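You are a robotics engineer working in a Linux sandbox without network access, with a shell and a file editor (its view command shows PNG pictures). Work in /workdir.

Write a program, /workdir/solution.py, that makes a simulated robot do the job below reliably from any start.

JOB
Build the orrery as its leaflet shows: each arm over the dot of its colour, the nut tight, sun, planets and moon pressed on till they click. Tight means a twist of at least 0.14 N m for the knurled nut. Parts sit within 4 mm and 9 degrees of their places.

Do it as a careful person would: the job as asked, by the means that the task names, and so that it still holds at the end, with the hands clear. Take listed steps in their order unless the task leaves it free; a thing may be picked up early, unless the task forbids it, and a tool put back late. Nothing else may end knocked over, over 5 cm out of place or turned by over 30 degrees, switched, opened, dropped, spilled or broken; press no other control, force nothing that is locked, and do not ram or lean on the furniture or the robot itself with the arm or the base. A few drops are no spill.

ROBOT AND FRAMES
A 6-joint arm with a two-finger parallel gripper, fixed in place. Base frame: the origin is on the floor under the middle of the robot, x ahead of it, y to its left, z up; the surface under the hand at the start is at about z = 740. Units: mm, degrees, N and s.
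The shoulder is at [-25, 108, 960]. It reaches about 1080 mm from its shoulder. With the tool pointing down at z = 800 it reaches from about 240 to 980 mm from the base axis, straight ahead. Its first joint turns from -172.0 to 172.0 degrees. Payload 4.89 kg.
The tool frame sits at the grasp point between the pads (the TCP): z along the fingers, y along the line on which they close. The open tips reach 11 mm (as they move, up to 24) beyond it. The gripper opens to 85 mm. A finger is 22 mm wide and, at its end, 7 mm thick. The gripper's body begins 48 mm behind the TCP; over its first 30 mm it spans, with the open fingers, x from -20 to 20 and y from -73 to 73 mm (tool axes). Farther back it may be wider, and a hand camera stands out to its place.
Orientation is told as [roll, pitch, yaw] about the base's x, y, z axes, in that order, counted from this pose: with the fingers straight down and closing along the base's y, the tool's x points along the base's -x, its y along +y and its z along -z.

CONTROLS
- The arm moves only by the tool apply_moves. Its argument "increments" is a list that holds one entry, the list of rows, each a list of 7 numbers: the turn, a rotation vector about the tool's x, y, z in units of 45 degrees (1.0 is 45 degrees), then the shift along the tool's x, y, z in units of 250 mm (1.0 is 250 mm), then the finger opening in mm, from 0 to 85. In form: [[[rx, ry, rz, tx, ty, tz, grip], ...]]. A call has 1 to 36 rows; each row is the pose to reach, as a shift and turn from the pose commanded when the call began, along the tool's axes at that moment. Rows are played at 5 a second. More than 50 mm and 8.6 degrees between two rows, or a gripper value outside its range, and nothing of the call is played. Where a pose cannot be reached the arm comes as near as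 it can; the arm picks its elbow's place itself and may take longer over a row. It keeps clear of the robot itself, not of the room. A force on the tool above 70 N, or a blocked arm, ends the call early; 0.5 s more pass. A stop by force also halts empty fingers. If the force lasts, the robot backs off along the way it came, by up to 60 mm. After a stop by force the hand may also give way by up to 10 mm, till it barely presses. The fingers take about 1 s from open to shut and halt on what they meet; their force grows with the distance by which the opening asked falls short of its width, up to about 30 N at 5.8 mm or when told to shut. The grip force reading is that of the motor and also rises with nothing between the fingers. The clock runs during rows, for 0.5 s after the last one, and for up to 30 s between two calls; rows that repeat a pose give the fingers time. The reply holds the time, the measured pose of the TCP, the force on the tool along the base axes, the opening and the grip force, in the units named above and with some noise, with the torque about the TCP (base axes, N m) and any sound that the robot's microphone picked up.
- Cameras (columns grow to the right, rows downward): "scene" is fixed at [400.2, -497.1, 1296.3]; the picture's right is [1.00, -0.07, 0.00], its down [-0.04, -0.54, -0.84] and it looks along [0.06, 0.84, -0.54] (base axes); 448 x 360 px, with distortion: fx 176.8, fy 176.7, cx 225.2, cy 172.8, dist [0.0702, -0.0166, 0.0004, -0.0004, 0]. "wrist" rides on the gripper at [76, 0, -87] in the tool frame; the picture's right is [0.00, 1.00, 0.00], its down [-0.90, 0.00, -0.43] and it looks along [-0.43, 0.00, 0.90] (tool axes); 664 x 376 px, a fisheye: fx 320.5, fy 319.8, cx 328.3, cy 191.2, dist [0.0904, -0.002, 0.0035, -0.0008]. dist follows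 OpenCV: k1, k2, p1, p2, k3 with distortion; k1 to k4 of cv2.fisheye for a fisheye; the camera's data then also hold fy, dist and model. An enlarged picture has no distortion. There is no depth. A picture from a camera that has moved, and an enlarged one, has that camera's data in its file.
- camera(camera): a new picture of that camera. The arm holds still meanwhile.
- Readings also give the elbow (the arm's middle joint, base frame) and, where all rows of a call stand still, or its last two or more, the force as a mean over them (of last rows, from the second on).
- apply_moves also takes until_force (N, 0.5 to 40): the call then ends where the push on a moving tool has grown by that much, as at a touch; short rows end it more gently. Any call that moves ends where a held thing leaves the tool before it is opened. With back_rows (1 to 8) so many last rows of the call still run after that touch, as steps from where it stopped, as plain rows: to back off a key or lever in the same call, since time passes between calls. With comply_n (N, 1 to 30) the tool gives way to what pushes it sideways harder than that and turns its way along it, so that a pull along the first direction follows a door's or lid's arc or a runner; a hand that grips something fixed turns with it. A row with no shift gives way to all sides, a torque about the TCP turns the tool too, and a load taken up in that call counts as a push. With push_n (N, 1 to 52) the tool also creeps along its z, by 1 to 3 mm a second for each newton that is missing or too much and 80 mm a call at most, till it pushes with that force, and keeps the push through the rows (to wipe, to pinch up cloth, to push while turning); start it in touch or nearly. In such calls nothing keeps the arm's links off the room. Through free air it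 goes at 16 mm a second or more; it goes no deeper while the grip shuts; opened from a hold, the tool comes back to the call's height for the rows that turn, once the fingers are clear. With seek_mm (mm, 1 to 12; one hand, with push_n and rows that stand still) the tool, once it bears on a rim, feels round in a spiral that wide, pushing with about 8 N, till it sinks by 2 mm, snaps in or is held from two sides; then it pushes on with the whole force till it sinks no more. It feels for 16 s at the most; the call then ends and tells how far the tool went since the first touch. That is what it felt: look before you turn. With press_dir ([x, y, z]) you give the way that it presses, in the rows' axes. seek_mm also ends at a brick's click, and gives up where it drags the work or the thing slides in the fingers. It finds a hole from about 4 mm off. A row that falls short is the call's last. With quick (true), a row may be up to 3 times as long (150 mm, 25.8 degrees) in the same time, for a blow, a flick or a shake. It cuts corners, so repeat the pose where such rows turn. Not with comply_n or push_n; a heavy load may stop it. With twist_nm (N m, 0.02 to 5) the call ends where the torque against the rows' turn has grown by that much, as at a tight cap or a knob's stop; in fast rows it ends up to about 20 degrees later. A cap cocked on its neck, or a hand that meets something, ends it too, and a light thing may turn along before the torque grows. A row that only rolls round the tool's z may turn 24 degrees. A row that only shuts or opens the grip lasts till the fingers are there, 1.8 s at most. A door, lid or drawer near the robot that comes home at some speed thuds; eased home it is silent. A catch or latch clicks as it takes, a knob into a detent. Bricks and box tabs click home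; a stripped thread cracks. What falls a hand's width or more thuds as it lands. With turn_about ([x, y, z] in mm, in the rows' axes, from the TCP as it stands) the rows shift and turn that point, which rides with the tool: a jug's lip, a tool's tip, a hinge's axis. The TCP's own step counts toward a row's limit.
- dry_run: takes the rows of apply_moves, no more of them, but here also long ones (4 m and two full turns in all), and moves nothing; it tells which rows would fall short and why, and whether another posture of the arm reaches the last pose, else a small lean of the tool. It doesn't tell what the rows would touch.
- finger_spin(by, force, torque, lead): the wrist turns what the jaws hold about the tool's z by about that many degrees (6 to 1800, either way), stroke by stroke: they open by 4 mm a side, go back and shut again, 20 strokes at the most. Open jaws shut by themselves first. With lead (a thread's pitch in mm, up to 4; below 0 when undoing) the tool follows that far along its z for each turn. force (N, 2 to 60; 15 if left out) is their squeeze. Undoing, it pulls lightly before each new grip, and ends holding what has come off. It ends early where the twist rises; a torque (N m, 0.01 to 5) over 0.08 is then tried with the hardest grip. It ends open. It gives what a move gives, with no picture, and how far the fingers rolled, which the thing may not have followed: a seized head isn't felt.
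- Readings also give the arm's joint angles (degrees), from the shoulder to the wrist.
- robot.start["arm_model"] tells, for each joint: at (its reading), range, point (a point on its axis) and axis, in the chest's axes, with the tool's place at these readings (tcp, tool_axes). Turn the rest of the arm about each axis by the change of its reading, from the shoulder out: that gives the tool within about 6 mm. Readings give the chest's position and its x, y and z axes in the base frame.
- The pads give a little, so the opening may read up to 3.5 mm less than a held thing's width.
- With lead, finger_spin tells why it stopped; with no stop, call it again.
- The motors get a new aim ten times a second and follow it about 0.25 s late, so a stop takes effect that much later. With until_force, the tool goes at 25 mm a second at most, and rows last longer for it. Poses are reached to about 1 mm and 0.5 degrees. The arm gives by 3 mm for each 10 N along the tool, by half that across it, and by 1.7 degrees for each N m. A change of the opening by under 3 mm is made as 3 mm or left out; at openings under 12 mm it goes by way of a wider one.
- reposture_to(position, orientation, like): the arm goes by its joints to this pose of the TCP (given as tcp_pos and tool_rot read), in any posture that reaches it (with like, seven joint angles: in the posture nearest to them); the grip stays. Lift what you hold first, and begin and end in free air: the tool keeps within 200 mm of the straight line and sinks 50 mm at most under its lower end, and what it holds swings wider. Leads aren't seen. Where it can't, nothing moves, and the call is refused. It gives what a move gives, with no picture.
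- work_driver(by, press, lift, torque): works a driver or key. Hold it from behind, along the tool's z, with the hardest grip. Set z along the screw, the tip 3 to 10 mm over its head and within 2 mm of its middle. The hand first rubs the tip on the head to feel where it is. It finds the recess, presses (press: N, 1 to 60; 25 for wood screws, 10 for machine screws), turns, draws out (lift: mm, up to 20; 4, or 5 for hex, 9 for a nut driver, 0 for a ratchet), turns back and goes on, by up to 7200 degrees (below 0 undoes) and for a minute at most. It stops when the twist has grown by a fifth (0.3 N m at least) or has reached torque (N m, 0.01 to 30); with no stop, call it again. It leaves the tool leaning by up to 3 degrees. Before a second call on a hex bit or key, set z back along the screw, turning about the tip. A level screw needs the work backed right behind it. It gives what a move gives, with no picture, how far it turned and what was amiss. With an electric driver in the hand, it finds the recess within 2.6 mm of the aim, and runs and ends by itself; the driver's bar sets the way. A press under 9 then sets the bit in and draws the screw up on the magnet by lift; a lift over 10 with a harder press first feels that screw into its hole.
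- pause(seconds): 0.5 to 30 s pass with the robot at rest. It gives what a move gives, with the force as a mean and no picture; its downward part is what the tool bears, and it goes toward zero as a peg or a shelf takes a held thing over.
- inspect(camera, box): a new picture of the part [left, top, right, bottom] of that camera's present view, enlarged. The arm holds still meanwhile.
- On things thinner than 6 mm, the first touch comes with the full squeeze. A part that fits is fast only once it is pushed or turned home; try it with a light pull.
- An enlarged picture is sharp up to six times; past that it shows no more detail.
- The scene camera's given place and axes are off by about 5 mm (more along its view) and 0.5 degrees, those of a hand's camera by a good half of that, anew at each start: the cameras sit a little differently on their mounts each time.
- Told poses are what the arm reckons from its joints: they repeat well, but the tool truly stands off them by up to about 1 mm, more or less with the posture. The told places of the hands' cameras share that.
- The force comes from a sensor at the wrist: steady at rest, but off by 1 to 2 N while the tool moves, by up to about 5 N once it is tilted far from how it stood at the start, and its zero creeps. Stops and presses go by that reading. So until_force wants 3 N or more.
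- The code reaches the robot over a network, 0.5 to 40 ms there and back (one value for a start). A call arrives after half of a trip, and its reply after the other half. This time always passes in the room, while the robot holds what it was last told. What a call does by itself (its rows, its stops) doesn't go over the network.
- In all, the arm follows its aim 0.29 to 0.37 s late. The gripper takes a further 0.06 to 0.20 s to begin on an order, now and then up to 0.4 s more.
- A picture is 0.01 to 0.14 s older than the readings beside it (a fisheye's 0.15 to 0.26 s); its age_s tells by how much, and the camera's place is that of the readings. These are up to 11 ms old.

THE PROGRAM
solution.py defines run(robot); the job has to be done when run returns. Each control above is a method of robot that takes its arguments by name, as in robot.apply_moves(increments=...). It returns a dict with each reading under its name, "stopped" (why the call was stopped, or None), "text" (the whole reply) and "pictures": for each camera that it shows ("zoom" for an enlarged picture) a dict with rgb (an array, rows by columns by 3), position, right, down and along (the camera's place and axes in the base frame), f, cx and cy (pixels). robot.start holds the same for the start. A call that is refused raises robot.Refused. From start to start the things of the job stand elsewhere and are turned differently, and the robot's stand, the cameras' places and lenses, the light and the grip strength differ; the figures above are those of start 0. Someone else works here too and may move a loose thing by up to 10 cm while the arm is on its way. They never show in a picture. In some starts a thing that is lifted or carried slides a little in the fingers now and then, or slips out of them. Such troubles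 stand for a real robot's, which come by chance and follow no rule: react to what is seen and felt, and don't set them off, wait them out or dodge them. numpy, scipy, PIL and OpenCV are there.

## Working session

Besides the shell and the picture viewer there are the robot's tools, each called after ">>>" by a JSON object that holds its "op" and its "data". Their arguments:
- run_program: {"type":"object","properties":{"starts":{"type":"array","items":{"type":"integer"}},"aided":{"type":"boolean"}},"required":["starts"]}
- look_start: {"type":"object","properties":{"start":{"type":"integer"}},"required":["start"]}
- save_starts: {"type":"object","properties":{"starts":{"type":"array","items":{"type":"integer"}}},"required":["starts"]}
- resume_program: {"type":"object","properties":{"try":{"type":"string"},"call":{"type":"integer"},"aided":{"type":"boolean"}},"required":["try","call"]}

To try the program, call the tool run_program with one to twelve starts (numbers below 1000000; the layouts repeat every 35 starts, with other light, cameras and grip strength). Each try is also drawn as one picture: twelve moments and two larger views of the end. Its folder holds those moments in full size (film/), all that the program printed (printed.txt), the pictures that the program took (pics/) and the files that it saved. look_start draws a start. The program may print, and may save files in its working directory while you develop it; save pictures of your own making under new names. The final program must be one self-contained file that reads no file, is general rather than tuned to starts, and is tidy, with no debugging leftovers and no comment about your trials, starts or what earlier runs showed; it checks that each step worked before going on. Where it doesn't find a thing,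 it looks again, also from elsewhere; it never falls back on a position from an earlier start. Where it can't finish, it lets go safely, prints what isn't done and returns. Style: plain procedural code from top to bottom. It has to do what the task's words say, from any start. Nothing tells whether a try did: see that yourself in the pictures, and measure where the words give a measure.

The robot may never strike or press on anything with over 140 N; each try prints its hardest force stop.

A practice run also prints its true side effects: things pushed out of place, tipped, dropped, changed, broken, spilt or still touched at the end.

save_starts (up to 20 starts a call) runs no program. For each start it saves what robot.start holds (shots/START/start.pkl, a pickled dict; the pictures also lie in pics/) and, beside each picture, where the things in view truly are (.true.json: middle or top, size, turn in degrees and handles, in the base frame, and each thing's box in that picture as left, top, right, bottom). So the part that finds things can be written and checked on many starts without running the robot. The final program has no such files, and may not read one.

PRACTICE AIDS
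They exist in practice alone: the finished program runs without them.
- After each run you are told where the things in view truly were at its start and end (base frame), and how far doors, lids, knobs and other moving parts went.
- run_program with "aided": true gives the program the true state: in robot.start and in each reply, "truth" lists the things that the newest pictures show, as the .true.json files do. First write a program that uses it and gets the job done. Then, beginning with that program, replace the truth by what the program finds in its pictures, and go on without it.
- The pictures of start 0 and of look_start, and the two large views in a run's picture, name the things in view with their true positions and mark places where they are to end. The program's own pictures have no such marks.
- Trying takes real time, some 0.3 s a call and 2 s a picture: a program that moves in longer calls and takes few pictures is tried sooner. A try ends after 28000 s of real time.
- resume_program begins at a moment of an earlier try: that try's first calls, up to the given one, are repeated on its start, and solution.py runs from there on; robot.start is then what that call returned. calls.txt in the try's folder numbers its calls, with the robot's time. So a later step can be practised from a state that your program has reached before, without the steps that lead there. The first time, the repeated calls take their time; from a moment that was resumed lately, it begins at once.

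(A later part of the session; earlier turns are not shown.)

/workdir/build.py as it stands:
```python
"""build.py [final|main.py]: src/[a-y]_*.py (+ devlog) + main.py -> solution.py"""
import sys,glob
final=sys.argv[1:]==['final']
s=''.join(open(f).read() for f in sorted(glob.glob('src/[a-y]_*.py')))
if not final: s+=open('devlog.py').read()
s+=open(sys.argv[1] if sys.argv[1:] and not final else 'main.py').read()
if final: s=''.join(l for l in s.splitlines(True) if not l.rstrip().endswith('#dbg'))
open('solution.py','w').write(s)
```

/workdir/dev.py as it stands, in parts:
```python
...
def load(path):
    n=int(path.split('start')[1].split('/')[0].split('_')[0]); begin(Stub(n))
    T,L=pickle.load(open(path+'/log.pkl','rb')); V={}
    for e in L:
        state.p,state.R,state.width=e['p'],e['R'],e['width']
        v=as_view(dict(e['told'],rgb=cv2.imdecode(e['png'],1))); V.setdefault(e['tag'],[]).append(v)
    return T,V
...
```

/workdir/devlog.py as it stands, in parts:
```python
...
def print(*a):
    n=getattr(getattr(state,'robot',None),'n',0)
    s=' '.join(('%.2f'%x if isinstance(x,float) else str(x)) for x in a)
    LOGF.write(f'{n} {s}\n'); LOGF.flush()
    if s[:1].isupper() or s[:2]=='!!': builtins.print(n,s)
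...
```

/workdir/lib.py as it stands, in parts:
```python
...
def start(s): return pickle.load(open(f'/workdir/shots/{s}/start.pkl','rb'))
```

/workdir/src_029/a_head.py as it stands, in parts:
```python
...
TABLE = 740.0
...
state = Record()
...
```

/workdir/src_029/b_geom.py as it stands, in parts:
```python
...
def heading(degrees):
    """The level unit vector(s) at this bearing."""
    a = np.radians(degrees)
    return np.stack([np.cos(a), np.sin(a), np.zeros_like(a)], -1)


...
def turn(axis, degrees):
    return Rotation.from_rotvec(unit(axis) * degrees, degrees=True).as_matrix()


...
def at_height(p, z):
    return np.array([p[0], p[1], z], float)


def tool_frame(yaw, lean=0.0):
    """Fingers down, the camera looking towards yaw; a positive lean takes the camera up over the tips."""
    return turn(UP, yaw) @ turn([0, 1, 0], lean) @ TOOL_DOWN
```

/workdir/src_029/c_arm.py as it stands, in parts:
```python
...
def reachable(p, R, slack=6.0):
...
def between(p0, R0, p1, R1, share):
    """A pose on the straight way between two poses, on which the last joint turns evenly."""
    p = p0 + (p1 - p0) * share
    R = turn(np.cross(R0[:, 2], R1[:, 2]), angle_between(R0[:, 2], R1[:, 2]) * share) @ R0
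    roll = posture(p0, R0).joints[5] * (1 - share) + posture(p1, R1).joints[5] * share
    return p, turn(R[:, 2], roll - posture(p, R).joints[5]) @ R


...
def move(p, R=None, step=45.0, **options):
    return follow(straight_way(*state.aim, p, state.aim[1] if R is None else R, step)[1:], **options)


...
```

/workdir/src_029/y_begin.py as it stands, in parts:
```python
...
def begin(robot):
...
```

```bash
cd /workdir && cat src/i_move.py; cat src/k_grip.py
```

```text
# ---------------------------------------------------------------- moving about
# A hold is the pose of a held part in the tool's axes.

def held_pose():
    return state.p + state.R @ state.hold[0], state.R @ state.hold[1]


def pose_for(hold, at, axes):
    """The tool's pose that gives a part, held so, this pose."""
    R = axes @ hold[1].T
    return at - R @ hold[0], R


def within_reach(p, R):
    """Whether the tool can come down to a pose from above."""
    return reachable(p, R, 10) and reachable(at_height(p, max(p[2] + 50, TABLE + 170)), R, 6)


def cruising_heights():
    """A map of how low the hand may pass. It leaves room for things that have been moved since they were seen."""
    spread = 270 if any(part.mounted for part in state.parts.values() if part.kind == "arm") else 130
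    floor = np.full(state.clutter.shape, TABLE + 105, np.float32)
    row, column = cells(state.base)
    cv2.circle(floor, (int(column), int(row)), int(spread / CELL), float(THREAD_TOP + 12), -1)
    return np.maximum(widened(height_map(), 22), floor)


def way_over(heights, body, p0, R0, p1, R1):
    """Poses that take body over a map from one pose to another, or to straight above it."""
    poses, links = straight_way(p0, R0, at_height(p1, p0[2]), R1, 32), link_heights(height_map()) + 15
    z = np.array([p[2] + (heights[cells(points)] - points[:, 2]).max()
                  for p, R in poses for points in [p + body @ R.T]])
    for _ in range(2):
        z += [np.clip(link_depth(links, at_height(p, height), R), 0, 40) for (p, R), height in zip(poses, z)]
    z[0], z[-1] = max(z[0], p0[2]), max(z[-1], p1[2])
    z = np.minimum(np.maximum.accumulate(z), np.maximum.accumulate(z[::-1])[::-1])
    rows = np.arange(len(z))
    z = (z - 30 * np.abs(rows - rows[:, None])).max(1)
    way = straight_way(p0, R0, at_height(p0, z[0]), R0, 25)[1:] if z[0] > p0[2] + 0.5 else []
    way += [(at_height(p, height), R) for (p, R), height in zip(poses[1:], z[1:])]
    return way


def fly(p, R):
    """Takes the hand over all that is in the way to a pose, or to straight above it."""
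    heights, body = cruising_heights(), hand_shape(round(state.width), round(state.width if state.held else state.grip))
    if state.held:
        body = np.vstack([body, cloud(state.held, *state.hold)])
    way = way_over(heights, body, *state.aim, p, R)
    if not all(reachable(*pose, 1) for pose in way):
        pan = pan_of((p + state.p) / 2)
        halfway = at_height(state.arm.origin + heading(pan) * 620, TABLE + 220)
        way = way_over(heights, body, *state.aim, halfway, tool_frame(pan))
        way += way_over(heights, body, *way[-1], p, R)
        if not all(reachable(*pose, 1) for pose in way):
            raise Trouble("the arm cannot get there")
    if not follow(way):
        raise Trouble("the arm was stopped on its way")


def approach(p, R, leeway=2.5):
    """Flies to above a pose and comes down to it, stopping at a touch."""
    fly(p, R)
    if length(state.p - p) > 1.6:
        move(p, R, step=10, until_force=5)
    print('short', state.p - p) if length(state.p - p) > 1.6 else 0 #dbg
    if length(state.p - p) > leeway:
        raise Trouble("the hand met something on its way down")


def go_to_see(point, distance, yaw, lean, raised):
    """Takes the camera to the view of a point that is nearest to the one asked and within reach."""
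    for aside in (0, 25, -25, 50, -50, 90, -90):
        for slant in (lean, 0, -12, -24, 12, 24):
            pose = viewing_pose(point, distance, yaw + aside, slant, raised)
            if reachable(*pose, 15):
                return approach(*pose)
    raise Trouble("the camera cannot get there")


# ---------------------------------------------------------------- taking and setting down
# A grasp has the tool's pose, how far short of it the hand may stop (leeway), the width between the pads,
# the least that this may come to, the opening beforehand, and a cost.

def ring_grasp(part, at, yaw, lean):
    """An arm is taken by the hub with one finger over its bar, the gear and the nut by the rim."""
    R, slope = tool_frame(yaw, lean), np.radians(abs(lean))
    offset = 7.0 if (part.kind == "gear" and lean) or (part.kind == "arm" and abs(lean) > 30) else 0.0
    tips = 5.2 + 2.5 * np.tan(slope) + offset / 12 if part.kind == "arm" else 2.0 + (11 - offset) * np.sin(slope)
    p = at_height(at, rest_level(at[2]) + tips) + R[:, 0] * np.sign(lean) * offset - R[:, 2] * tip_reach(part.width)
    return Record(p=p, R=R, width=part.width, least=part.width, cost=abs(lean) / 40, leeway=2.5)


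def ball_grasp(part, at, axes, yaw, lean, inset=11.0, deepest=8.0):
    """The pads on the ball, at most inset from their lower long edge, with the fingers just clear of the ground."""
    R, cos, sin = tool_frame(yaw, lean), np.cos(np.radians(lean)), abs(np.sin(np.radians(lean)))
    room = at[2] - rest_level(cloud(part, at, axes)[:, 2].min()) - 1.3
    inset = min(inset, room / (cos + sin)) if lean else inset
    deep = min((room - inset * sin) / cos, 0.8 * part.radius, deepest)
    p = at + R[:, 2] * (deep - tip_reach(part.width)) + R[:, 0] * np.copysign(11 - inset, lean)
    cost = abs(lean) / 40 + max(0.0, 4 - min(deep, inset, 22 - inset))
    return Record(p=p, R=R, width=part.width, least=part.width, cost=cost, leeway=max(deep / cos - 0.5, 2.5))


def loose_grasp(part, at, axes, yaw, lean, inset):
    """A grasp round a lying sphere and whatever of its sleeve comes between the pads. It may turn as they shut."""
    grasp = ball_grasp(part, at, axes, yaw, lean, inset)
    x, y, _ = ((cloud(part, at, axes) - grasp.p) @ grasp.R).T
    low, high = min(y[np.abs(x) < 12].min(), -part.radius), max(y[np.abs(x) < 12].max(), part.radius)
    deeper = tip_reach(grasp.width) - tip_reach(min(high - low, grasp.width))
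    grasp.p = grasp.p + grasp.R @ [0, (low + high) / 2, deeper]
    grasp.width, grasp.least = high - low, 2 * part.radius
    grasp.cost += min(abs(wrapped(yaw - bearing(axes[:, 2]), 180)) / 15, 3.5) + 0.5 * (inset != 11)
    return grasp


def tilt_of(axes):
    return angle_between(axes[:, 2], UP)


def is_lying(part, axes):
    return tilt_of(axes) > (20 if part.kind == "sphere" else 7)


def tilted(part, axes, R, tilt):
    """The axes of a part in a tool with orientation R, turned the least way to this tilt. An arm's bar comes level."""
    if part.kind == "arm":
        axes = swing(axes[:, 0], at_height(axes[:, 0], 0)) @ axes
    hinge = np.cross(axes[:, 2], UP) if tilt_of(axes) < 160 else -R[:, 1]
    return turn(hinge, tilt_of(axes) - tilt) @ axes


def rest_level(z):
    """The height of what a thing rests on, given its lowest point as measured."""
    return TABLE if z < TABLE + 2.5 else z


def firm_grasps(part, at, axes):
    """The grasps that are good for mounting an upright part."""
    if part.kind == "arm":
        return [ring_grasp(part, at, bearing(axes[:, 0]) + side, lean)
                for side in (90, -90) for lean in (0, 12, -12, 24, -24)]
    if part.kind == "sphere":
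        return [ball_grasp(part, at, axes, yaw, lean) for yaw in range(0, 360, 15) for lean in (0, 18, -18, -32, -42)]
    return [ring_grasp(part, at, yaw, lean) for yaw in range(0, 360, 15) for lean in (0, 18, -18, -32)]


def all_grasps(part, at, axes):
    """The grasps that are good for moving a part to another place. Those askew of an arm's bar reach farther out."""
    grasps = []
    if part.kind != "sphere" and is_lying(part, axes):
        return grasps
    if part.kind == "arm":
        for askew in (-28, -20, -12, -5, 5, 12, 20, 28):
            for side, lean in ((90, 35), (90, -35), (-90, 35), (-90, -35)):
                grasps.append(ring_grasp(part, at, bearing(axes[:, 0]) + side + askew, lean))
                grasps[-1].cost += 4 + abs(askew) / 2
    if part.kind == "sphere" and not is_lying(part, axes):
        grasps = [ball_grasp(part, at, axes, yaw, lean, inset, deepest) for yaw in range(0, 360, 15)
                  for lean in (0, 18, -18, -32, 35) for inset, deepest in ((4, 8), (18, 8), (4, 2.5), (11, 2.5))]
        for grasp in grasps:
            grasp.cost += 1.0
    if part.kind != "sphere" or not 20 < tilt_of(axes) < 160:
        return grasps + firm_grasps(part, at, axes)
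    ways = ((0, 11), (0, 5), (0, 17), (15, 11), (-15, 11), (30, 11), (-30, 11), (45, 11), (-42, 11))
    return [loose_grasp(part, at, axes, bearing(axes[:, 2]) + off, lean, inset)
            for off in range(0, 360, 15) for lean, inset in ways]


def leaning_grasps(part, at, axes):
    """Grasps of a lying sphere from which the hand can turn it upright, or on its side if it is upside down."""
    grasps, tilt = [], 75.0 if tilt_of(axes) > 120 else 0.0
    for yaw in range(0, 360, 30) if tilt_of(axes) > 168 else [bearing(axes[:, 2])]:
        for final in (38, 30, 45):
            lean = tilt_of(axes) - tilt - final
            grasps.append(ball_grasp(part, at, axes, yaw, lean))
            grasps[-1].cost += abs(final - 38) / 20 - abs(lean) / 40
            grasps[-1].tilt = tilt
    return grasps


def handles(part, at, axes):
    """Where a ring can be pinched: the line or spot between the pads, the width there and the way of closing."""
    drums = [(0, 0, 6 if part.kind == "gear" else 12, part.width)]
    if part.kind == "arm":
        drums += [(x, part.collar - 3, part.collar, 2 * COLLAR_RADIUS) for x in part.posts]
        drums += [(x, z, z + 6, 2 * POST_RADIUS)
                  for x in part.posts for z in np.linspace(13, part.collar - 16, 3) if z > 12]
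        for x in np.linspace(28, part.reach - 25, 3):
            core = at + np.linspace([x - 5, 0, 2], [x + 5, 0, 2], 7) @ axes.T
            for i, width in ((1, 8.0), (2, BAR_HEIGHT)):
                yield from ((core, width, sign * axes[:, i]) for sign in (1, -1))
    for x, low, high, width in drums:
        core = at + np.linspace([x, 0, low], [x, 0, high], 7) @ axes.T
        yield from ((core, width, closing) for closing in heading(np.arange(0, 360, 15)) @ axes.T)
        if high - low > 10:
            yield from ((core[[3]], high - low, closing) for closing in (axes[:, 2], -axes[:, 2]))


def pinches(points, core, width, R, up):
    """Places for the tool, with a cost, where its pads close on core and its fingers clear the rest of points.

    The fingers also clear the table, both now and once the part is turned so that up points upwards.
    """
    boxes, reach = np.array(hand_boxes(width + 1.5) + hand_boxes(width + 12)), tip_reach(width)
    corners = np.array([[x, y * (width / 2 + 9), 0] for x in (11, -11) for y in (1, -1)]) @ R.T
    for aside in (0, 3, -3, 6, -6, 8.5, -8.5, 11, -11):
        end = core.mean(0) + R[:, 0] * aside
        room = min((((end + corners) @ normal).min() - floor - 1.1) / -(R[:, 2] @ normal)
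                   for normal, floor in ((UP, TABLE), (up, (points @ up).min())))
        for deep in (deep for deep in (min(room, 8), 5.5, 3.3, 1) if 0.9 < deep <= room):
            p = end + R[:, 2] * (deep - reach)
            x, _, z = ((core - p) @ R).T
            cover = np.mean((np.abs(x) < 9.2) & (z < reach - 1.8))
            if cover > 0.4:
                local = (points - p) @ R
                local[:, 1] = np.abs(local[:, 1])
                inside = (local[:, None] > boxes[:, 0] - [1, 0, 0]) & (local[:, None] < boxes[:, 1] + 1)
                if not inside.all(-1).any():
                    yield 2 * (1 - cover) + abs(aside) / 12 + (8 - deep) / 5, p
                    break


def righting_grasps(part, at, axes):
    """Grasps of a fallen ring, each with the least tilt at which the hand can leave it on the table.

    From a small tilt it falls flat by itself; else it is laid on its side for the next grasp.
    """
    points, grasps = cloud(part, at, axes), []
    tilts = (0, 12, 24, 95) if part.kind == "arm" else (0, 15, 30, 45, 90)
    for core, width, closing in handles(part, at, axes):
        near = points[length(points - core.mean(0)) < 75]
        for lean in (0, 15, -15, 30, -30, 45, -45) if abs(closing[2]) < 0.45 else ():
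            ahead = turn(closing, lean) @ unit(closing * closing[2] - UP)
            R = np.c_[np.cross(closing, ahead), closing, ahead]
            for tilt in tilts:
                up = UP @ tilted(part, axes, R, tilt) @ axes.T
                places = list(pinches(np.vstack([near, points[(points @ up).argmin()]]), core, width, R, up)
                              if -ahead @ up > 0.67 and abs(closing @ up) < 0.4 else ())
                if places:
                    cost, p = min(places, key=lambda place: place[0])
                    cost += tilt / 10 + abs(lean) / 40 + 3 * abs(closing[2]) + 1.0 * (width < 13)
                    grasps.append(Record(p=p, R=R, width=width, least=width, tilt=tilt, cost=cost, leeway=2.5))
                    break
    return grasps


def best_grasp(part, grasps, maps, more_cost=None):
    """The grasp that is freest of other things, or None if none is within reach."""
    rated = []
    for grasp in grasps:
        if within_reach(grasp.p, grasp.R):
            grasp.cost += 5 * sum(length(p - grasp.p) < 15 and angle_between(R[:, 0], grasp.R[:, 0]) < 25
                                  for p, R in part.failed)
            costs = {}
            for spare, fee in ((11, 0.0), (6, 1.2)):
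                hand = hand_shape(round(grasp.width), round(grasp.width + spare))
                costs[spare] = crowding(maps, grasp.p, grasp.R, hand) + fee
            spare = min(costs, key=costs.get)
            grasp.opening, grasp.cost = max(grasp.width + spare, 15), grasp.cost + costs[spare]
            rated.append(grasp)
    best = None
    for grasp in sorted(rated, key=lambda one: one.cost):
        if best is None or grasp.cost < best.cost:
            grasp.cost += more_cost(grasp) if more_cost else 0.0
            best = grasp if best is None or grasp.cost < best.cost else best
    return best if best and best.cost < np.inf else None


def take(part, grasp):
    print('take', part.name, 'cost %.1f lean %.0f' % (grasp.cost, angle_between(grasp.R[:, 2], -UP)), grasp.opening, grasp.p) #dbg
    part.failed.append((grasp.p, grasp.R))
    state.grip = grasp.opening
    approach(grasp.p, grasp.R, grasp.leeway)
    set_grip(0)
    print('width', state.width, grasp.width) #dbg
    if not max(grasp.least - 4.5, 1.0) < state.width < grasp.width + 3.0:
        set_grip(grasp.opening)
        raise Trouble(f"the fingers did not close on the {part.name}")
    part.failed.pop()
    state.held, state.hold = part, (state.R.T @ (part.at - state.p), state.R.T @ part.axes)
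    move(state.p + UP * 20, step=7)


def let_go():
    part = state.held
    part.at, part.axes = held_pose()
    state.held = None
    set_grip(state.width + 12)


def plan_setting_down(part, tilt, next_cost):
    """A free spot and a turn in which to set the held part down, so that it is easy to take next."""
    maps, axes, best = obstacles(part), tilted(part, held_pose()[1], state.R, tilt), Record(cost=np.inf)
    body = np.vstack([hand_shape(round(state.width), round(state.width + 12)), cloud(part, *state.hold)[::3]])
    roll = posture(*state.aim).joints[5]
    for i, spot in enumerate(free_spots(part, 42 if part.kind == "sphere" else 55)):
        for yaw in range(0, 360, 20):
            turned = turn(UP, yaw) @ axes
            at = on_table(part, spot, turned)
            p, R = pose_for(state.hold, at, turned)
            if within_reach(p, R):
                cost = 0.06 * i + abs(posture(p, R).joints[5] - roll) / 500 + crowding(maps, p + UP * 2, R, body)
                if cost < best.cost:
                    cost += next_cost(at, turned) if next_cost else 0.0
                    best = Record(cost=cost, at=at, axes=turned) if cost < best.cost else best
        if best.cost < 0.06 * i + 0.8:
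            break
    if best.cost == np.inf:
        raise Trouble(f"there is no room to set the {part.name} down")
    print('set down', part.name, 'cost %.1f' % best.cost, best.at) #dbg
    return best


def set_down(tilt, next_cost=None):
    """Sets the held part on a free spot of the table, with this tilt, and lets go of it."""
    part = state.held
    plan = plan_setting_down(part, tilt, next_cost)
    state.table[cells(plan.at)] = False
    approach(*pose_for(state.hold, plan.at + UP * 22, plan.axes))
    if part.kind == "sphere" and not tilt:
        see_held()
    axes = held_pose()[1]
    p, R = pose_for(state.hold, plan.at, swing(axes[:, 2], plan.axes[:, 2]) @ axes)
    if not reachable(p, R) or crowding(obstacles(part), p + UP * 2, R, hand_shape(round(state.width)), 0) > 3:
        p, R = pose_for(state.hold, on_table(part, plan.at, axes), axes)
    move(p + UP * 14, R)
    if move(p - UP * 8, R, step=2, until_force=3):
        raise Trouble("the table was not felt under the part")
    print('touch', state.p - p) #dbg
    if state.p[2] > p[2] + (10 if tilt else 6):
        raise Trouble("something stands where the part was to be set down")
    let_go()
```

```bash
cd /workdir && cat > solution.py <<'EOF'
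import numpy as np
def show(tag, r):
    print(tag, {k: v for k, v in r.items() if k not in ('pictures', 'arm_model', 'text')})
    print('   ', r.get('text', '')[:900])
def run(robot):
    show('start', robot.start)
    r = robot.dry_run(increments=[[[0,0,0,0,0,-0.1,30],[0,0,0,0,0,-0.2,30],[0,0,0,0.1,0,-0.2,30]]]); print(r)
EOF
```

```text
(no output)
```

>>> {"op": "resume_program", "data": {"try": "029_start23", "call": 123}}

```text
start 23: the program ran to its end; ended at 284 s after 1 calls; force stops 0; side effects: none; picture: runs/030_start23/film.png
truly, at the start (base frame, mm): orrery base middle [650.0, 276.0, 812.0], turned -45.0 degrees; gear wheel middle [523.0, 113.0, 745.0], turned 1.0 degrees; purple arm middle [442.0, 245.0, 786.0], turned 162.0 degrees; orange arm middle [430.0, 500.0, 780.0], turned 30.0 degrees; red arm middle [503.0, 630.0, 774.0], turned 175.0 degrees; blue arm middle [557.0, 359.0, 768.0], turned 52.0 degrees; green arm middle [625.0, 454.0, 762.0], turned -50.0 degrees; black arm middle [787.0, 225.0, 756.0], turned -138.0 degrees; purple planet middle [654.0, 79.0, 755.0], turned -20.0 degrees; orange planet middle [894.0, 241.0, 753.0], turned -144.0 degrees; red planet middle [541.0, 152.0, 747.0], turned -98.0 degrees; blue planet middle [619.0, 155.0, 749.0], turned 21.0 degrees; green planet middle [761.0, 364.0, 748.0], turned -152.0 degrees; black planet middle [815.0, 345.0, 746.0], turned -91.0 degrees; knurled nut middle [736.0, 158.0, 746.0], turned 19.0 degrees; yellow sun middle [793.0, 131.0, 767.0], turned 43.0 degrees
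truly, at the end (base frame, mm): orrery base middle [650.0, 276.0, 812.0], turned -45.0 degrees; gear wheel middle [523.0, 113.0, 745.0], turned 1.0 degrees; purple arm middle [442.0, 245.0, 786.0], turned 162.0 degrees; orange arm middle [430.0, 500.0, 780.0], turned 30.0 degrees; red arm middle [503.0, 630.0, 774.0], turned 175.0 degrees; blue arm middle [557.0, 359.0, 768.0], turned 52.0 degrees; green arm middle [625.0, 454.0, 762.0], turned -50.0 degrees; black arm middle [787.0, 225.0, 756.0], turned -138.0 degrees; purple planet middle [654.0, 79.0, 755.0], turned -20.0 degrees; orange planet middle [699.0, 23.0, 759.0], turned -164.0 degrees; red planet middle [475.0, 182.0, 747.0], turned 118.0 degrees; blue planet middle [619.0, 155.0, 749.0], turned 21.0 degrees; white moon middle [697.0, 125.0, 746.0], turned 63.0 degrees; green planet middle [761.0, 364.0, 748.0], turned -152.0 degrees; black planet middle [815.0, 345.0, 746.0], turned -91.0 degrees; knurled nut middle [736.0, 158.0, 746.0], turned 19.0 degrees
start {'stopped': None, 'time_s': 284.0, 'tcp_pos': [461.3, 173.4, 794.4], 'tool_rot': [-0.2, 46.6, -148.6], 'ft_force': [0.8, 2.2, 0.8], 'wrist_torque': [-0.22, 0.15, -0.17], 'grip_width': 27.9, 'gripper_force': 0.1, 'joint angles': [-12.6, 44.7, 0.0, 157.9, 239.7, 59.6, 146.4], 'elbow': [353.0, -57.9, 1262.0], 'out of reach, approached as far as the arm can': "row 9 (row 9: the arm would meet the robot's body; short by 9.0 mm and 0.0 degrees)", "joints allow a turn about the tool's z of": [20.0, -320.0], 'chest position': [-0.1, 0.0, 959.8], 'chest axes': [[1.0, 0.0, 0.0], [0.0, 1.0, 0.0], [0.0, 0.0, 1.0]]}
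    time_s: 284.0
tcp_pos: [461.3, 173.4, 794.4]
tool_rot: [-0.2, 46.6, -148.6]
ft_force: [0.8, 2.2, 0.8]
wrist_torque: [-0.22, 0.15, -0.17]
grip_width: 27.9
gripper_force: 0.1
joint angles: [-12.6, 44.7, 0.0, 157.9, 239.7, 59.6, 146.4]
elbow: [353.0, -57.9, 1262.0]
out of reach, approached as far as the arm can: row 9 (row 9: the arm would meet the robot's body; short by 9.0 mm and 0.0 degrees)
joints allow a turn about the tool's z of: [20.0, -320.0]
chest position: [-0.1, 0.0, 959.8]
chest axes: [[1.0, 0.0, 0.0], [0.0, 1.0, 0.0], [0.0, 0.0, 1.0]]
{'stopped': None, 'text': "would fall short: row 1, 2, 3 (row 1: the arm would meet the robot's body; short by 24.0 mm and 0.0 degrees; no clear posture reaches the last pose from here; it does with the tool turned by [12.0, -5.0, 8.0] degrees about the base axes)", 'would fall short': "row 1, 2, 3 (row 1: the arm would meet the robot's body; short by 24.0 mm and 0.0 degrees; no clear posture reaches the last pose from here; it does with the tool turned by [12.0, -5.0, 8.0] degrees about the base axes)", 'pictures': {}}
```

>>> {"op": "resume_program", "data": {"try": "029_start23", "call": 124}}

```text
start 23: the program ran to its end; ended at 286 s after 1 calls; force stops 0; side effects: none; picture: runs/031_start23/film.png
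truly, at the start (base frame, mm): orrery base middle [650.0, 276.0, 812.0], turned -45.0 degrees; gear wheel middle [523.0, 113.0, 745.0], turned 1.0 degrees; purple arm middle [442.0, 245.0, 786.0], turned 162.0 degrees; orange arm middle [430.0, 500.0, 780.0], turned 30.0 degrees; red arm middle [503.0, 630.0, 774.0], turned 175.0 degrees; blue arm middle [557.0, 359.0, 768.0], turned 52.0 degrees; green arm middle [625.0, 454.0, 762.0], turned -50.0 degrees; black arm middle [787.0, 225.0, 756.0], turned -138.0 degrees; purple planet middle [654.0, 79.0, 755.0], turned -20.0 degrees; orange planet middle [894.0, 241.0, 753.0], turned -144.0 degrees; red planet middle [541.0, 152.0, 747.0], turned -98.0 degrees; blue planet middle [619.0, 155.0, 749.0], turned 21.0 degrees; green planet middle [761.0, 364.0, 748.0], turned -152.0 degrees; black planet middle [815.0, 345.0, 746.0], turned -91.0 degrees; knurled nut middle [736.0, 158.0, 746.0], turned 19.0 degrees; yellow sun middle [793.0, 131.0, 767.0], turned 43.0 degrees
truly, at the end (base frame, mm): orrery base middle [650.0, 276.0, 812.0], turned -45.0 degrees; gear wheel middle [523.0, 113.0, 745.0], turned 1.0 degrees; purple arm middle [442.0, 245.0, 786.0], turned 162.0 degrees; orange arm middle [430.0, 500.0, 780.0], turned 30.0 degrees; red arm middle [503.0, 630.0, 774.0], turned 175.0 degrees; blue arm middle [557.0, 359.0, 768.0], turned 52.0 degrees; green arm middle [625.0, 454.0, 762.0], turned -50.0 degrees; black arm middle [787.0, 225.0, 756.0], turned -138.0 degrees; purple planet middle [654.0, 79.0, 755.0], turned -20.0 degrees; orange planet middle [699.0, 23.0, 759.0], turned -164.0 degrees; red planet middle [475.0, 182.0, 747.0], turned 118.0 degrees; blue planet middle [619.0, 155.0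, 749.0], turned 21.0 degrees; white moon middle [697.0, 125.0, 746.0], turned 63.0 degrees; green planet middle [761.0, 364.0, 748.0], turned -152.0 degrees; black planet middle [815.0, 345.0, 746.0], turned -91.0 degrees; knurled nut middle [736.0, 158.0, 746.0], turned 19.0 degrees
start {'stopped': None, 'time_s': 285.6, 'tcp_pos': [460.8, 172.8, 859.3], 'tool_rot': [-0.2, 46.6, -148.6], 'ft_force': [0.2, 2.3, 0.0], 'wrist_torque': [-0.18, 0.02, -0.22], 'grip_width': 27.9, 'gripper_force': 0.1, 'joint angles': [-12.7, 20.9, 0.0, 159.7, 217.6, 59.5, 146.2], 'elbow': [209.0, -26.9, 1357.0], 'out of reach, approached as far as the arm can': "row 4 (row 4: the arm would meet the robot's body; short by 11.0 mm and 0.0 degrees)", "joints allow a turn about the tool's z of": [20.0, -320.0], 'chest position': [-0.1, 0.0, 959.8], 'chest axes': [[1.0, 0.0, 0.0], [0.0, 1.0, 0.0], [0.0, 0.0, 1.0]]}
    time_s: 285.6
tcp_pos: [460.8, 172.8, 859.3]
tool_rot: [-0.2, 46.6, -148.6]
ft_force: [0.2, 2.3, 0.0]
wrist_torque: [-0.18, 0.02, -0.22]
grip_width: 27.9
gripper_force: 0.1
joint angles: [-12.7, 20.9, 0.0, 159.7, 217.6, 59.5, 146.2]
elbow: [209.0, -26.9, 1357.0]
out of reach, approached as far as the arm can: row 4 (row 4: the arm would meet the robot's body; short by 11.0 mm and 0.0 degrees)
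joints allow a turn about the tool's z of: [20.0, -320.0]
chest position: [-0.1, 0.0, 959.8]
chest axes: [[1.0, 0.0, 0.0], [0.0, 1.0, 0.0], [0.0, 0.0, 1.0]]
{'stopped': None, 'text': "would fall short: row 1, 2, 3 (row 1: the arm would meet the robot's body; short by 25.0 mm and 0.0 degrees; no clear posture reaches the last pose from here; it does with the tool turned by [9.0, 5.0, 11.0] degrees about the base axes)", 'would fall short': "row 1, 2, 3 (row 1: the arm would meet the robot's body; short by 25.0 mm and 0.0 degrees; no clear posture reaches the last pose from here; it does with the tool turned by [9.0, 5.0, 11.0] degrees about the base axes)", 'pictures': {}}
```

>>> {"op": "resume_program", "data": {"try": "029_start23", "call": 125}}

```text
start 23: the program ran to its end; ended at 287 s after 1 calls; force stops 0; side effects: none; picture: runs/032_start23/film.png
truly, at the start (base frame, mm): orrery base middle [650.0, 276.0, 812.0], turned -45.0 degrees; gear wheel middle [523.0, 113.0, 745.0], turned 1.0 degrees; purple arm middle [442.0, 245.0, 786.0], turned 162.0 degrees; orange arm middle [430.0, 500.0, 780.0], turned 30.0 degrees; red arm middle [503.0, 630.0, 774.0], turned 175.0 degrees; blue arm middle [557.0, 359.0, 768.0], turned 52.0 degrees; green arm middle [625.0, 454.0, 762.0], turned -50.0 degrees; black arm middle [787.0, 225.0, 756.0], turned -138.0 degrees; purple planet middle [654.0, 79.0, 755.0], turned -20.0 degrees; orange planet middle [894.0, 241.0, 753.0], turned -144.0 degrees; red planet middle [541.0, 152.0, 747.0], turned -98.0 degrees; blue planet middle [619.0, 155.0, 749.0], turned 21.0 degrees; green planet middle [761.0, 364.0, 748.0], turned -152.0 degrees; black planet middle [815.0, 345.0, 746.0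], turned -91.0 degrees; knurled nut middle [736.0, 158.0, 746.0], turned 19.0 degrees; yellow sun middle [793.0, 131.0, 767.0], turned 43.0 degrees
truly, at the end (base frame, mm): orrery base middle [650.0, 276.0, 812.0], turned -45.0 degrees; gear wheel middle [523.0, 113.0, 745.0], turned 1.0 degrees; purple arm middle [442.0, 245.0, 786.0], turned 162.0 degrees; orange arm middle [430.0, 500.0, 780.0], turned 30.0 degrees; red arm middle [503.0, 630.0, 774.0], turned 175.0 degrees; blue arm middle [557.0, 359.0, 768.0], turned 52.0 degrees; green arm middle [625.0, 454.0, 762.0], turned -50.0 degrees; black arm middle [787.0, 225.0, 756.0], turned -138.0 degrees; purple planet middle [654.0, 79.0, 755.0], turned -20.0 degrees; orange planet middle [699.0, 23.0, 759.0], turned -164.0 degrees; red planet middle [475.0, 182.0, 747.0], turned 118.0 degrees; blue planet middle [619.0, 155.0, 749.0], turned 21.0 degrees; white moon middle [697.0, 125.0, 746.0], turned 63.0 degrees; green planet middle [761.0, 364.0, 748.0], turned -152.0 degrees; black planet middle [815.0, 345.0, 746.0], turned -91.0 degrees; knurled nut middle [736.0, 158.0, 746.0], turned 19.0 degrees
start {'stopped': None, 'time_s': 286.6, 'tcp_pos': [460.9, 172.8, 860.3], 'tool_rot': [-0.2, 46.6, -148.6], 'ft_force': [0.4, 2.5, -0.5], 'wrist_torque': [-0.17, 0.0, -0.23], 'grip_width': 27.9, 'gripper_force': 0.1, 'joint angles': [-12.7, 20.5, 0.0, 159.7, 217.2, 59.5, 146.2], 'elbow': [207.0, -25.9, 1358.0], 'out of reach, approached as far as the arm can': "row 1 (row 1: the arm would meet the robot's body; short by 9.0 mm and 0.0 degrees)", "joints allow a turn about the tool's z of": [20.0, -320.0], 'chest position': [-0.1, 0.0, 959.8], 'chest axes': [[1.0, 0.0, 0.0], [0.0, 1.0, 0.0], [0.0, 0.0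, 1.0]]}
    time_s: 286.6
tcp_pos: [460.9, 172.8, 860.3]
tool_rot: [-0.2, 46.6, -148.6]
ft_force: [0.4, 2.5, -0.5]
wrist_torque: [-0.17, 0.0, -0.23]
grip_width: 27.9
gripper_force: 0.1
joint angles: [-12.7, 20.5, 0.0, 159.7, 217.2, 59.5, 146.2]
elbow: [207.0, -25.9, 1358.0]
out of reach, approached as far as the arm can: row 1 (row 1: the arm would meet the robot's body; short by 9.0 mm and 0.0 degrees)
joints allow a turn about the tool's z of: [20.0, -320.0]
chest position: [-0.1, 0.0, 959.8]
chest axes: [[1.0, 0.0, 0.0], [0.0, 1.0, 0.0], [0.0, 0.0, 1.0]]
{'stopped': None, 'text': "would fall short: row 1, 2, 3 (row 1: the arm would meet the robot's body; short by 25.0 mm and 0.0 degrees; no clear posture reaches the last pose from here; it does with the tool turned by [9.0, 5.0, 11.0] degrees about the base axes)", 'would fall short': "row 1, 2, 3 (row 1: the arm would meet the robot's body; short by 25.0 mm and 0.0 degrees; no clear posture reaches the last pose from here; it does with the tool turned by [9.0, 5.0, 11.0] degrees about the base axes)", 'pictures': {}}
```

```bash
cd /workdir && cat src/y_begin.py && cat > m_self.py <<'EOF'
def run(robot):
    import re, pickle
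    begin(robot)
    rng = np.random.default_rng(int(abs(robot.start['tcp_pos'][0]) * 10))
    home = at_height(state.arm.origin + heading(15) * 620, TABLE + 260), tool_frame(15)
    move(*home)
    out = []
    p0, R0 = state.aim
    while len(out) < 450:
        pan = rng.uniform(-60, 80)
        p = at_height(state.arm.origin + heading(pan) * rng.uniform(250, 620), rng.uniform(750, 1020))
        R = tool_frame(rng.uniform(0, 360), rng.choice([0, rng.uniform(-48, 52), rng.uniform(-48, 52), rng.uniform(30, 55)]))
        roll = turn(R[:, 2], rng.choice([0, 0, rng.uniform(0, 360)]))
        R = roll @ R
        mid = at_height(state.arm.origin + heading(pan) * 680, p[2])
        way = [between(p0, R0, mid, R, s) for s in np.linspace(0, 1, 9)[1:]]
        way += [(mid + (p - mid) * s, R) for s in np.linspace(0, 1, 29)[1:]]
        ok = [reachable(*w, 1) for w in way]
        n = ok.index(False) if False in ok else len(way)
        if n < 12: continue
        way = way[:n]
        rows = [[*Rotation.from_matrix(R0.T @ R).as_rotvec(degrees=True) / 45, *R0.T @ (p - p0) / 250, 40] for p, R in way]
        try:
            text = robot.dry_run(increments=[np.array(rows).tolist()])['text']
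        except robot.Refused as e:
            print('refused', e); continue
        m = re.search(r'\(row (\d+): ([^;]*);', text)
        out.append((way, int(m.group(1)) - 1 if m else None, m.group(2) if m else '', text))
    pickle.dump((state.arm, out), open('self.pkl', 'wb'))
    print(len(out), sum(o[1] is not None for o in out), {o[2] for o in out}, out[0][3])
EOF
python build.py m_self.py
```

```text
# ---------------------------------------------------------------- the job

def begin(robot):
    state.robot, state.mount, state.held, state.heard = robot, np.zeros(6), None, ""
    take_readings(robot.start)
    state.grip = min(85.0, state.width)
    state.arm, state.lens = read_arm_model(robot.start), read_camera(robot.start)
    state.parts, state.surveys, state.random = make_parts(), 0, np.random.default_rng(0)
    # A fit raises ValueError when its pictures hold nothing to fit to.
    state.mishaps = (Trouble, robot.Refused, ValueError)


def free_hand():
    """After a mishap: sets down what is held, and opens the fingers."""
    for _ in range(4):
        try:
            if state.held:
                set_down(tilt_of(state.held.axes) if is_lying(state.held, state.held.axes) else 0.0)
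        except state.mishaps as trouble:
            print(f"Setting down: {trouble}.")
    if state.held:
        let_go()
    if state.grip < 20:
        move(state.p + UP * 15)
        set_grip(25)


def attempt(step, part, tries):
    """Does a step with a part, again if it goes wrong. Tells whether it is done."""
    for _ in range(tries):
        try:
            step(part)
            return True
        except state.mishaps as trouble:
            print(f"{part.name.capitalize()}: {trouble}.")
            free_hand()
    return False


def build():
    find_base()
    survey()
    checkpoint() #dbg
    spheres = [part for part in state.parts.values() if part.kind == "sphere"]
    rings = [part for part in state.parts.values() if part.kind != "sphere"]
    awkward = [part for part in reversed(spheres) if not attempt(lambda one: make_ready(one, 10), part, 1)]
    for part in awkward:
        attempt(make_ready, part, 3)
    cleared_for = np.full(3, np.inf)
    while not rings[-1].mounted:
        part, *later = (ring for ring in rings if not ring.mounted)
        if length(state.base - cleared_for) > 10:
            cleared_for = state.base
            for other in later + spheres:
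                attempt(make_room, other, 3)
        part.tries += 1
        if not attempt(mount_nut if part.kind == "nut" else mount_ring, part, 1) and part.tries > 6:
            return
    checkpoint() #dbg
    for part in spheres:
        attempt(mount_sphere, part, 5)
```

>>> {"op": "run_program", "data": {"starts": [23,2], "aided": true}}

```text
start 23: the program ran to its end; ended at 16 s after 451 calls; force stops 0; side effects: none; picture: runs/033_start23/film.png
truly, at the start (base frame, mm): orrery base middle [650.0, 276.0, 812.0], turned -45.0 degrees; gear wheel middle [523.0, 113.0, 745.0], turned 1.0 degrees; purple arm middle [442.0, 245.0, 786.0], turned 162.0 degrees; orange arm middle [430.0, 500.0, 780.0], turned 30.0 degrees; red arm middle [503.0, 630.0, 774.0], turned 175.0 degrees; blue arm middle [557.0, 359.0, 768.0], turned 52.0 degrees; green arm middle [625.0, 454.0, 762.0], turned -50.0 degrees; black arm middle [787.0, 225.0, 756.0], turned -138.0 degrees; purple planet middle [654.0, 79.0, 755.0], turned -20.0 degrees; orange planet middle [894.0, 241.0, 753.0], turned -144.0 degrees; red planet middle [541.0, 152.0, 747.0], turned -98.0 degrees; blue planet middle [619.0, 155.0, 749.0], turned 21.0 degrees; green planet middle [761.0, 364.0, 748.0], turned -152.0 degrees; black planet middle [815.0, 345.0, 746.0], turned -91.0 degrees; knurled nut middle [736.0, 158.0, 746.0], turned 19.0 degrees; yellow sun middle [793.0, 131.0, 767.0], turned 43.0 degrees
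truly, at the end (base frame, mm): orrery base middle [650.0, 276.0, 812.0], turned -45.0 degrees; gear wheel middle [523.0, 113.0, 745.0], turned 1.0 degrees; purple arm middle [442.0, 245.0, 786.0], turned 162.0 degrees; orange arm middle [430.0, 500.0, 780.0], turned 30.0 degrees; red arm middle [503.0, 630.0, 774.0], turned 175.0 degrees; blue arm middle [557.0, 359.0, 768.0], turned 52.0 degrees; green arm middle [625.0, 454.0, 762.0], turned -50.0 degrees; black arm middle [787.0, 225.0, 756.0], turned -138.0 degrees; purple planet middle [654.0, 79.0, 755.0], turned -20.0 degrees; orange planet middle [894.0, 241.0, 753.0], turned -144.0 degrees; red planet middle [541.0, 152.0, 747.0], turned -98.0 degrees; blue planet middle [619.0, 155.0, 749.0], turned 21.0 degrees; white moon middle [697.0, 125.0, 746.0], turned 63.0 degrees; green planet middle [761.0, 364.0, 748.0], turned -152.0 degrees; black planet middle [815.0, 345.0, 746.0], turned -91.0 degrees; knurled nut middle [736.0, 158.0, 746.0], turned 19.0 degrees

start 2: the program ran to its end; ended at 17 s after 451 calls; force stops 0; side effects: none; picture: runs/033_start2/film.png
truly, at the start (base frame, mm): orrery base middle [615.0, 311.0, 812.0], turned -45.0 degrees; gear wheel middle [684.0, 187.0, 745.0], turned -33.0 degrees; purple arm middle [540.0, 120.0, 786.0], turned -14.0 degrees; orange arm middle [406.0, 564.0, 780.0], turned 28.0 degrees; red arm middle [370.0, 382.0, 774.0], turned 31.0 degrees; blue arm middle [484.0, 413.0, 768.0], turned -43.0 degrees; green arm middle [581.0, 510.0, 762.0], turned -168.0 degrees; black arm middle [444.0, 212.0, 756.0], turned -173.0 degrees; purple planet middle [948.0, 185.0, 755.0], turned -55.0 degrees; orange planet middle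 [760.0, 120.0, 765.0], turned -127.0 degrees; blue planet middle [677.0, 433.0, 749.0], turned 93.0 degrees; knurled nut middle [578.0, -50.0, 746.0], turned -119.0 degrees; yellow sun middle [688.0, 179.0, 765.0], turned 127.0 degrees; green candle middle [191.0, 474.0, 795.0], turned -45.0 degrees; green candle middle [148.0, 431.0, 795.0], turned -45.0 degrees; green candle middle [233.0, 516.0, 795.0], turned -45.0 degrees
truly, at the end (base frame, mm): orrery base middle [615.0, 311.0, 812.0], turned -45.0 degrees; gear wheel middle [684.0, 187.0, 745.0], turned -33.0 degrees; purple arm middle [540.0, 120.0, 786.0], turned -14.0 degrees; orange arm middle [406.0, 564.0, 780.0], turned 28.0 degrees; red arm middle [370.0, 382.0, 774.0], turned 31.0 degrees; blue arm middle [484.0, 413.0, 768.0], turned -43.0 degrees; green arm middle [581.0, 510.0, 762.0], turned -168.0 degrees; black arm middle [444.0, 212.0, 756.0], turned -173.0 degrees; purple planet middle [948.0, 185.0, 755.0], turned -55.0 degrees; orange planet middle [760.0, 120.0, 765.0], turned -127.0 degrees; red planet middle [737.0, 285.0, 747.0], turned -10.0 degrees; blue planet middle [677.0, 433.0, 749.0], turned 93.0 degrees; white moon middle [751.0, 344.0, 746.0], turned -71.0 degrees; green planet middle [817.0, 295.0, 748.0], turned -50.0 degrees; black planet middle [635.0, 25.0, 746.0], turned 166.0 degrees; knurled nut middle [578.0, -50.0, 746.0], turned -119.0 degrees
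```

```bash
cd /workdir && cat runs/033_start*/printed.txt | cut -c1-600; cat > t_self.py <<'EOF'
import pickle,numpy as np,sys
M={}; exec(open('/tmp/final_029.py').read(),M)
np.set_printoptions(precision=0,suppress=True,linewidth=200)
for n in (23,2):
    arm,out=pickle.load(open(f'runs/033_start{n}/self.pkl','rb')); M['state'].arm=arm; print(arm)
    rows=[]
    for way,k,why,t in out:
        if k is not None:
            p,R=way[k]; q=M['posture'](p,R); rows.append((q.joints[2],why,k,q.joints,p,np.hypot(*(p-arm.origin)[:2]),M['angle_between'](R[:,2],[0,0,-1])))
    for r in sorted(rows,key=lambda r:r[0])[:70]: print(r[1][-14:],r[2],r[3],r[4],round(r[5]),round(r[6]))
    ok=[M['posture'](*w).joints[2] for way,k,_,_ in out for w in way[:k]]
    print(np.percentile(ok,[50,90,99,100]))
EOF
python t_self.py
```

```text
namespace(origin=array([ 60.,   0., 960.]), upper=np.float64(424.98997223590914), fore=np.float64(392.0191959436473), knuckle=np.float64(99.76353656028137), offset=np.float64(134.12695478698078), inset=np.float64(127.13733478698077), hand=np.float64(242.30040932740718), ranges=array([[-170.,  170.],
       [ -95.,  112.],
       [   2.,  164.],
       [ -66.,  273.],
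       [-170.,  170.],
       [-175.,  175.]]))
 the shoulder) 7 [-18.  54.  29.  47.  99. 168.] [ 729. -119. 1003.] 680 37
 the shoulder) 7 [  40.   53.   33.   51.   97. -164.] [505. 514. 985.] 680 36
 the shoulder) 7 [  62.   67.   41.   62.  120. -135.] [364. 608. 790.] 680 54
 the shoulder) 6 [-44.  36.  80.  99.  87. 137.] [ 618. -327.  875.] 647 17
 the shoulder) 7 [  63.   28.   82.  110.   90. -154.] [240. 656. 962.] 680 0
 the shoulder) 5 [-55.  40.  83.  91.  89. 119.] [ 495. -382.  818.] 580 31
 the shoulder) 6 [-47.  35.  83. 104.  99. 125.] [ 558. -398.  870.] 638 16
 the shoulder) 7 [-21.  28.  83. 111.  90. 147.] [ 731. -111.  948.] 680 0
 the shoulder) 7 [-50.  29.  83. 112.  90. 126.] [ 593. -422.  944.] 680 0
 the shoulder) 6 [  54.   20.   85.  105.   90. -142.] [ 322.  585. 1013.] 641 0
 the shoulder) 7 [  48.   31.   87.  118.   90. -158.] [406. 585. 896.] 680 0
 the shoulder) 7 [-43.  34.  88. 120.  87. 135.] [ 645. -347.  865.] 680 3
 the shoulder) 7 [-51.  41.  91. 131.  90. 134.] [ 583. -435.  776.] 680 1
 the shoulder) 6 [-62.  21.  93. 113.  90. 115.] [ 465. -475.  961.] 624 0
 the shoulder) 5 [-52.  16.  93. 105.  80. 116.] [ 547. -342.  993.] 595 11
 the shoulder) 6 [-36.  31.  94. 125.  90. 130.] [ 658. -264.  856.] 653 0
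 the shoulder) 6 [-69.  40.  95. 109.  49.  90.] [ 535. -420.  799.] 634 48
 the shoulder) 6 [  55.   30.   97.  127.   90. -143.] [314. 588. 849.] 640 0
 the shoulder) 7 [-20.  38.  98. 143.  80. 152.] [738. -53. 782.] 680 12
 the shoulder) 7 [ -5.  29. 102. 148.  86. 168.] [733.  94. 868.] 680 17
 the shoulder) 7 [-43.  30. 104. 164. 126. 119.] [ 556. -465.  930.] 680 45
 the shoulder) 6 [-69.  16. 105. 129.  67. 105.] [ 484. -462.  964.] 627 25
 the shoulder) 7 [-25.  31. 113. 172.  74. 153.] [734. -93. 851.] 680 32
 the shoulder) 7 [-55.  18. 114. 168.  56. 142.] [ 639. -357.  999.] 680 48
 the shoulder) 7 [-46.  26. 115. 173.  53. 137.] [ 692. -252.  930.] 680 47
 the shoulder) 6 [-50.  21. 117. 165.  73. 127.] [ 613. -334.  912.] 646 32
 the shoulder) 6 [-34.  30. 120. 195. 101. 141.] [ 647. -282.  892.] 652 46
 the shoulder) 6 [-66.  13. 121. 168.  55. 118.] [ 543. -413.  992.] 635 47
e robot's body 26 [ 49. -19. 131. 116.  74. 102.] [129. 387. 988.] 393 16
e robot's body 34 [ 41. -20. 136. 129.  91.   3.] [241. 333. 969.] 379 12
e robot's body 35 [  54.  -19.  147.  143.  142. -109.] [ 285.  214. 1000.] 310 53
e robot's body 30 [ 24.  49. 158. 251.  80. -11.] [336. 316. 785.] 419 45
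e robot's body 32 [-37. -39. 160. 141.  63. -51.] [397.  50. 922.] 341 33
e robot's body 25 [ 12. -11. 160. 174.  53. 127.] [284. 337. 906.] 404 44
e robot's body 30 [-46. -12. 161. 160.  40. 104.] [460.  46. 907.] 403 51
e robot's body 32 [-24. -25. 161. 184.  87. 134.] [430.  -4. 973.] 370 48
e robot's body 25 [ -52.   11.  161.  201.   48. -167.] [484. -64. 878.] 429 49
[100. 128. 149. 160.]
namespace(origin=array([ 60.,   0., 960.]), upper=np.float64(425.05353018950916), fore=np.float64(392.0145862055546), knuckle=np.float64(99.98694066533326), offset=np.float64(133.9840193483956), inset=np.float64(127.02134934839563), hand=np.float64(242.0971940391316), ranges=array([[-170.,  170.],
       [ -95.,  112.],
       [   2.,  164.],
       [ -66.,  273.],
       [-170.,  170.],
       [-175.,  175.]]))
 the shoulder) 7 [  43.   63.   31.   44.   77. -165.] [406. 586. 899.] 680 51
 the shoulder) 7 [-32.  60.  37.  56. 109. 154.] [ 661. -318.  879.] 680 46
 the shoulder) 7 [  77.   62.   50.   71.  122. -127.] [206. 664. 789.] 680 50
 the shoulder) 7 [ -5.  54.  55.  77. 100. 164.] [739.  32. 832.] 680 33
 the shoulder) 7 [-64.  39.  58.  74.  79. 113.] [ 509. -510.  987.] 680 25
 the shoulder) 7 [-38.  52.  58.  79.  92. 151.] [ 665. -310.  831.] 680 30
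 the shoulder) 6 [  45.   47.   60.   76.   99. -149.] [449. 526. 875.] 654 33
 the shoulder) 6 [-39.  36.  64.  78.  94. 144.] [ 626. -316.  976.] 648 22
 the shoulder) 6 [-40.  34.  67.  82.  99. 132.] [ 610. -337.  983.] 646 20
 the shoulder) 7 [  47.   38.   73.   97.   84. -158.] [391. 594. 890.] 680 16
 the shoulder) 7 [  28.   33.   74.   97.   88. -171.] [581. 438. 943.] 680 10
 the shoulder) 7 [-60.  27.  79. 106.  90. 111.] [ 508. -512.  990.] 680 0
 the shoulder) 7 [-39.  48.  80. 114. 129. 142.] [ 580. -438.  796.] 680 41
 the shoulder) 7 [-24.  27.  80. 106.  90. 147.] [ 723. -151.  988.] 680 0
 the shoulder) 6 [  62.   44.   80.  104.  109. -130.] [313. 588. 800.] 640 27
 the shoulder) 7 [ -0.  26.  81. 102.  69. 164.] [704. 220. 997.] 680 22
 the shoulder) 7 [  48.   27.   81.  108.   90. -154.] [407. 585. 972.] 680 0
 the shoulder) 7 [-60.  45.  82. 118. 105. 121.] [ 465. -546.  781.] 680 17
 the shoulder) 7 [-39.  30.  85. 115.  90. 135.] [ 662. -315.  921.] 680 0
 the shoulder) 7 [-47.  34.  89. 123.  90. 138.] [ 616. -391.  856.] 680 0
 the shoulder) 7 [  47.   30.   90.  129.  127. -167.] [536. 486. 955.] 680 38
 the shoulder) 7 [  65.   40.   92.  132.   90. -150.] [217. 662. 781.] 680 0
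 the shoulder) 7 [-68.  21.  92. 118.  61. 100.] [ 530. -491. 1000.] 680 29
 the shoulder) 7 [-48.  42.  92. 134.  90. 119.] [ 604. -408.  765.] 680 0
 the shoulder) 7 [  39.   42.   92.  134.   90. -157.] [497. 521. 762.] 680 0
 the shoulder) 7 [  45.   42.   92.  134.   90. -165.] [433. 569. 760.] 680 0
 the shoulder) 7 [-46.  36.  94. 133.  86. 126.] [ 627. -376.  816.] 680 5
 the shoulder) 7 [  50.   27.   96.  134.   93. -163.] [403. 588. 913.] 680 12
 the shoulder) 7 [  46.   33.   97.  139.   94. -156.] [439. 565. 846.] 680 10
 the shoulder) 6 [-58.  27.  98. 125.  90. 128.] [ 500. -449.  873.] 629 0
 the shoulder) 6 [-55.  31.  99. 130.  90. 118.] [ 524. -430.  834.] 633 0
 the shoulder) 6 [-61.  30. 100. 130.  90. 106.] [ 472. -470.  834.] 625 0
 the shoulder) 6 [-63.  32. 102. 134.  90. 129.] [ 455. -482.  804.] 623 0
 the shoulder) 7 [  54.   20.  102.  149.  103. -156.] [395. 592. 983.] 680 30
 the shoulder) 7 [  68.   47.  105.  178.  119. -135.] [303. 635. 759.] 680 38
 the shoulder) 6 [-51.  21. 107. 143.  86. 139.] [ 565. -391.  905.] 639 15
 the shoulder) 7 [  79.   30.  107.  175.  124. -144.] [192. 667. 947.] 680 49
 the shoulder) 7 [  75.   31.  109.  179.  122. -147.] [224. 660. 927.] 680 49
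 the shoulder) 7 [-40.  29. 110. 162.  69. 140.] [ 694. -247.  867.] 680 31
 the shoulder) 7 [  1.  25. 111. 166.  85. 171.] [718. 172. 910.] 680 31
 the shoulder) 6 [  53.   14.  113.  164.   98. -145.] [ 363.  570. 1000.] 645 37
 the shoulder) 6 [-55.  29. 114. 162.  73. 114.] [ 576. -379.  824.] 640 25
 the shoulder) 7 [-68.  23. 115. 172.  60. 119.] [ 535. -487.  948.] 680 44
 the shoulder) 6 [  59.   13.  115.  164.   94. -148.] [288. 595. 998.] 637 36
 the shoulder) 6 [-47.  24. 117. 169.  80. 136.] [ 612. -335.  885.] 646 30
 the shoulder) 7 [-19.  47. 118. 213.  75. 167.] [739. -32. 785.] 680 49
 the shoulder) 6 [-67.  24. 118. 164.  71. 117.] [ 482. -463.  865.] 627 28
 the shoulder) 7 [-68.  41. 119. 205.  72. 119.] [ 500. -519.  824.] 680 48
 the shoulder) 6 [  59.   25.  121.  189.  103. -143.] [319. 586. 922.] 640 45
 the shoulder) 5 [-61.   4. 123. 157.  78. 125.] [ 484. -390.  988.] 576 32
e robot's body 31 [ 39. -20. 133. 124.  71. 122.] [ 205.  391. 1004.] 417 22
 the shoulder) 5 [-63.  20. 134. 190.  73. 110.] [ 486. -389.  886.] 577 40
e robot's body 32 [  46.  -19.  144.  139.  123. -115.] [287. 243. 966.] 332 35
e robot's body 26 [ 35. -23. 145. 138.  56. 116.] [164. 401. 971.] 414 36
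e robot's body 21 [-41.  58. 147. 254.  83.  97.] [ 502. -173.  752.] 474 50
e robot's body 30 [-47. -48. 159. 135.  64. -57.] [390.  -0. 942.] 330 34
e robot's body 33 [-32. -39. 160. 160.  95.   7.] [372. -62. 963.] 318 39
e robot's body 32 [-26.  43. 160. 231. 120.   9.] [ 356. -130.  773.] 323 40
e robot's body 30 [ -48.  -14.  160.  183.  104. -162.] [ 338. -199.  913.] 342 38
e robot's body 35 [-11. -24. 161. 157.  85. -13.] [358. 102. 871.] 315 21
e robot's body 35 [ 33.  21. 161. 204.  79. 155.] [230. 328. 781.] 370 25
[102. 130. 150. 159.]
```

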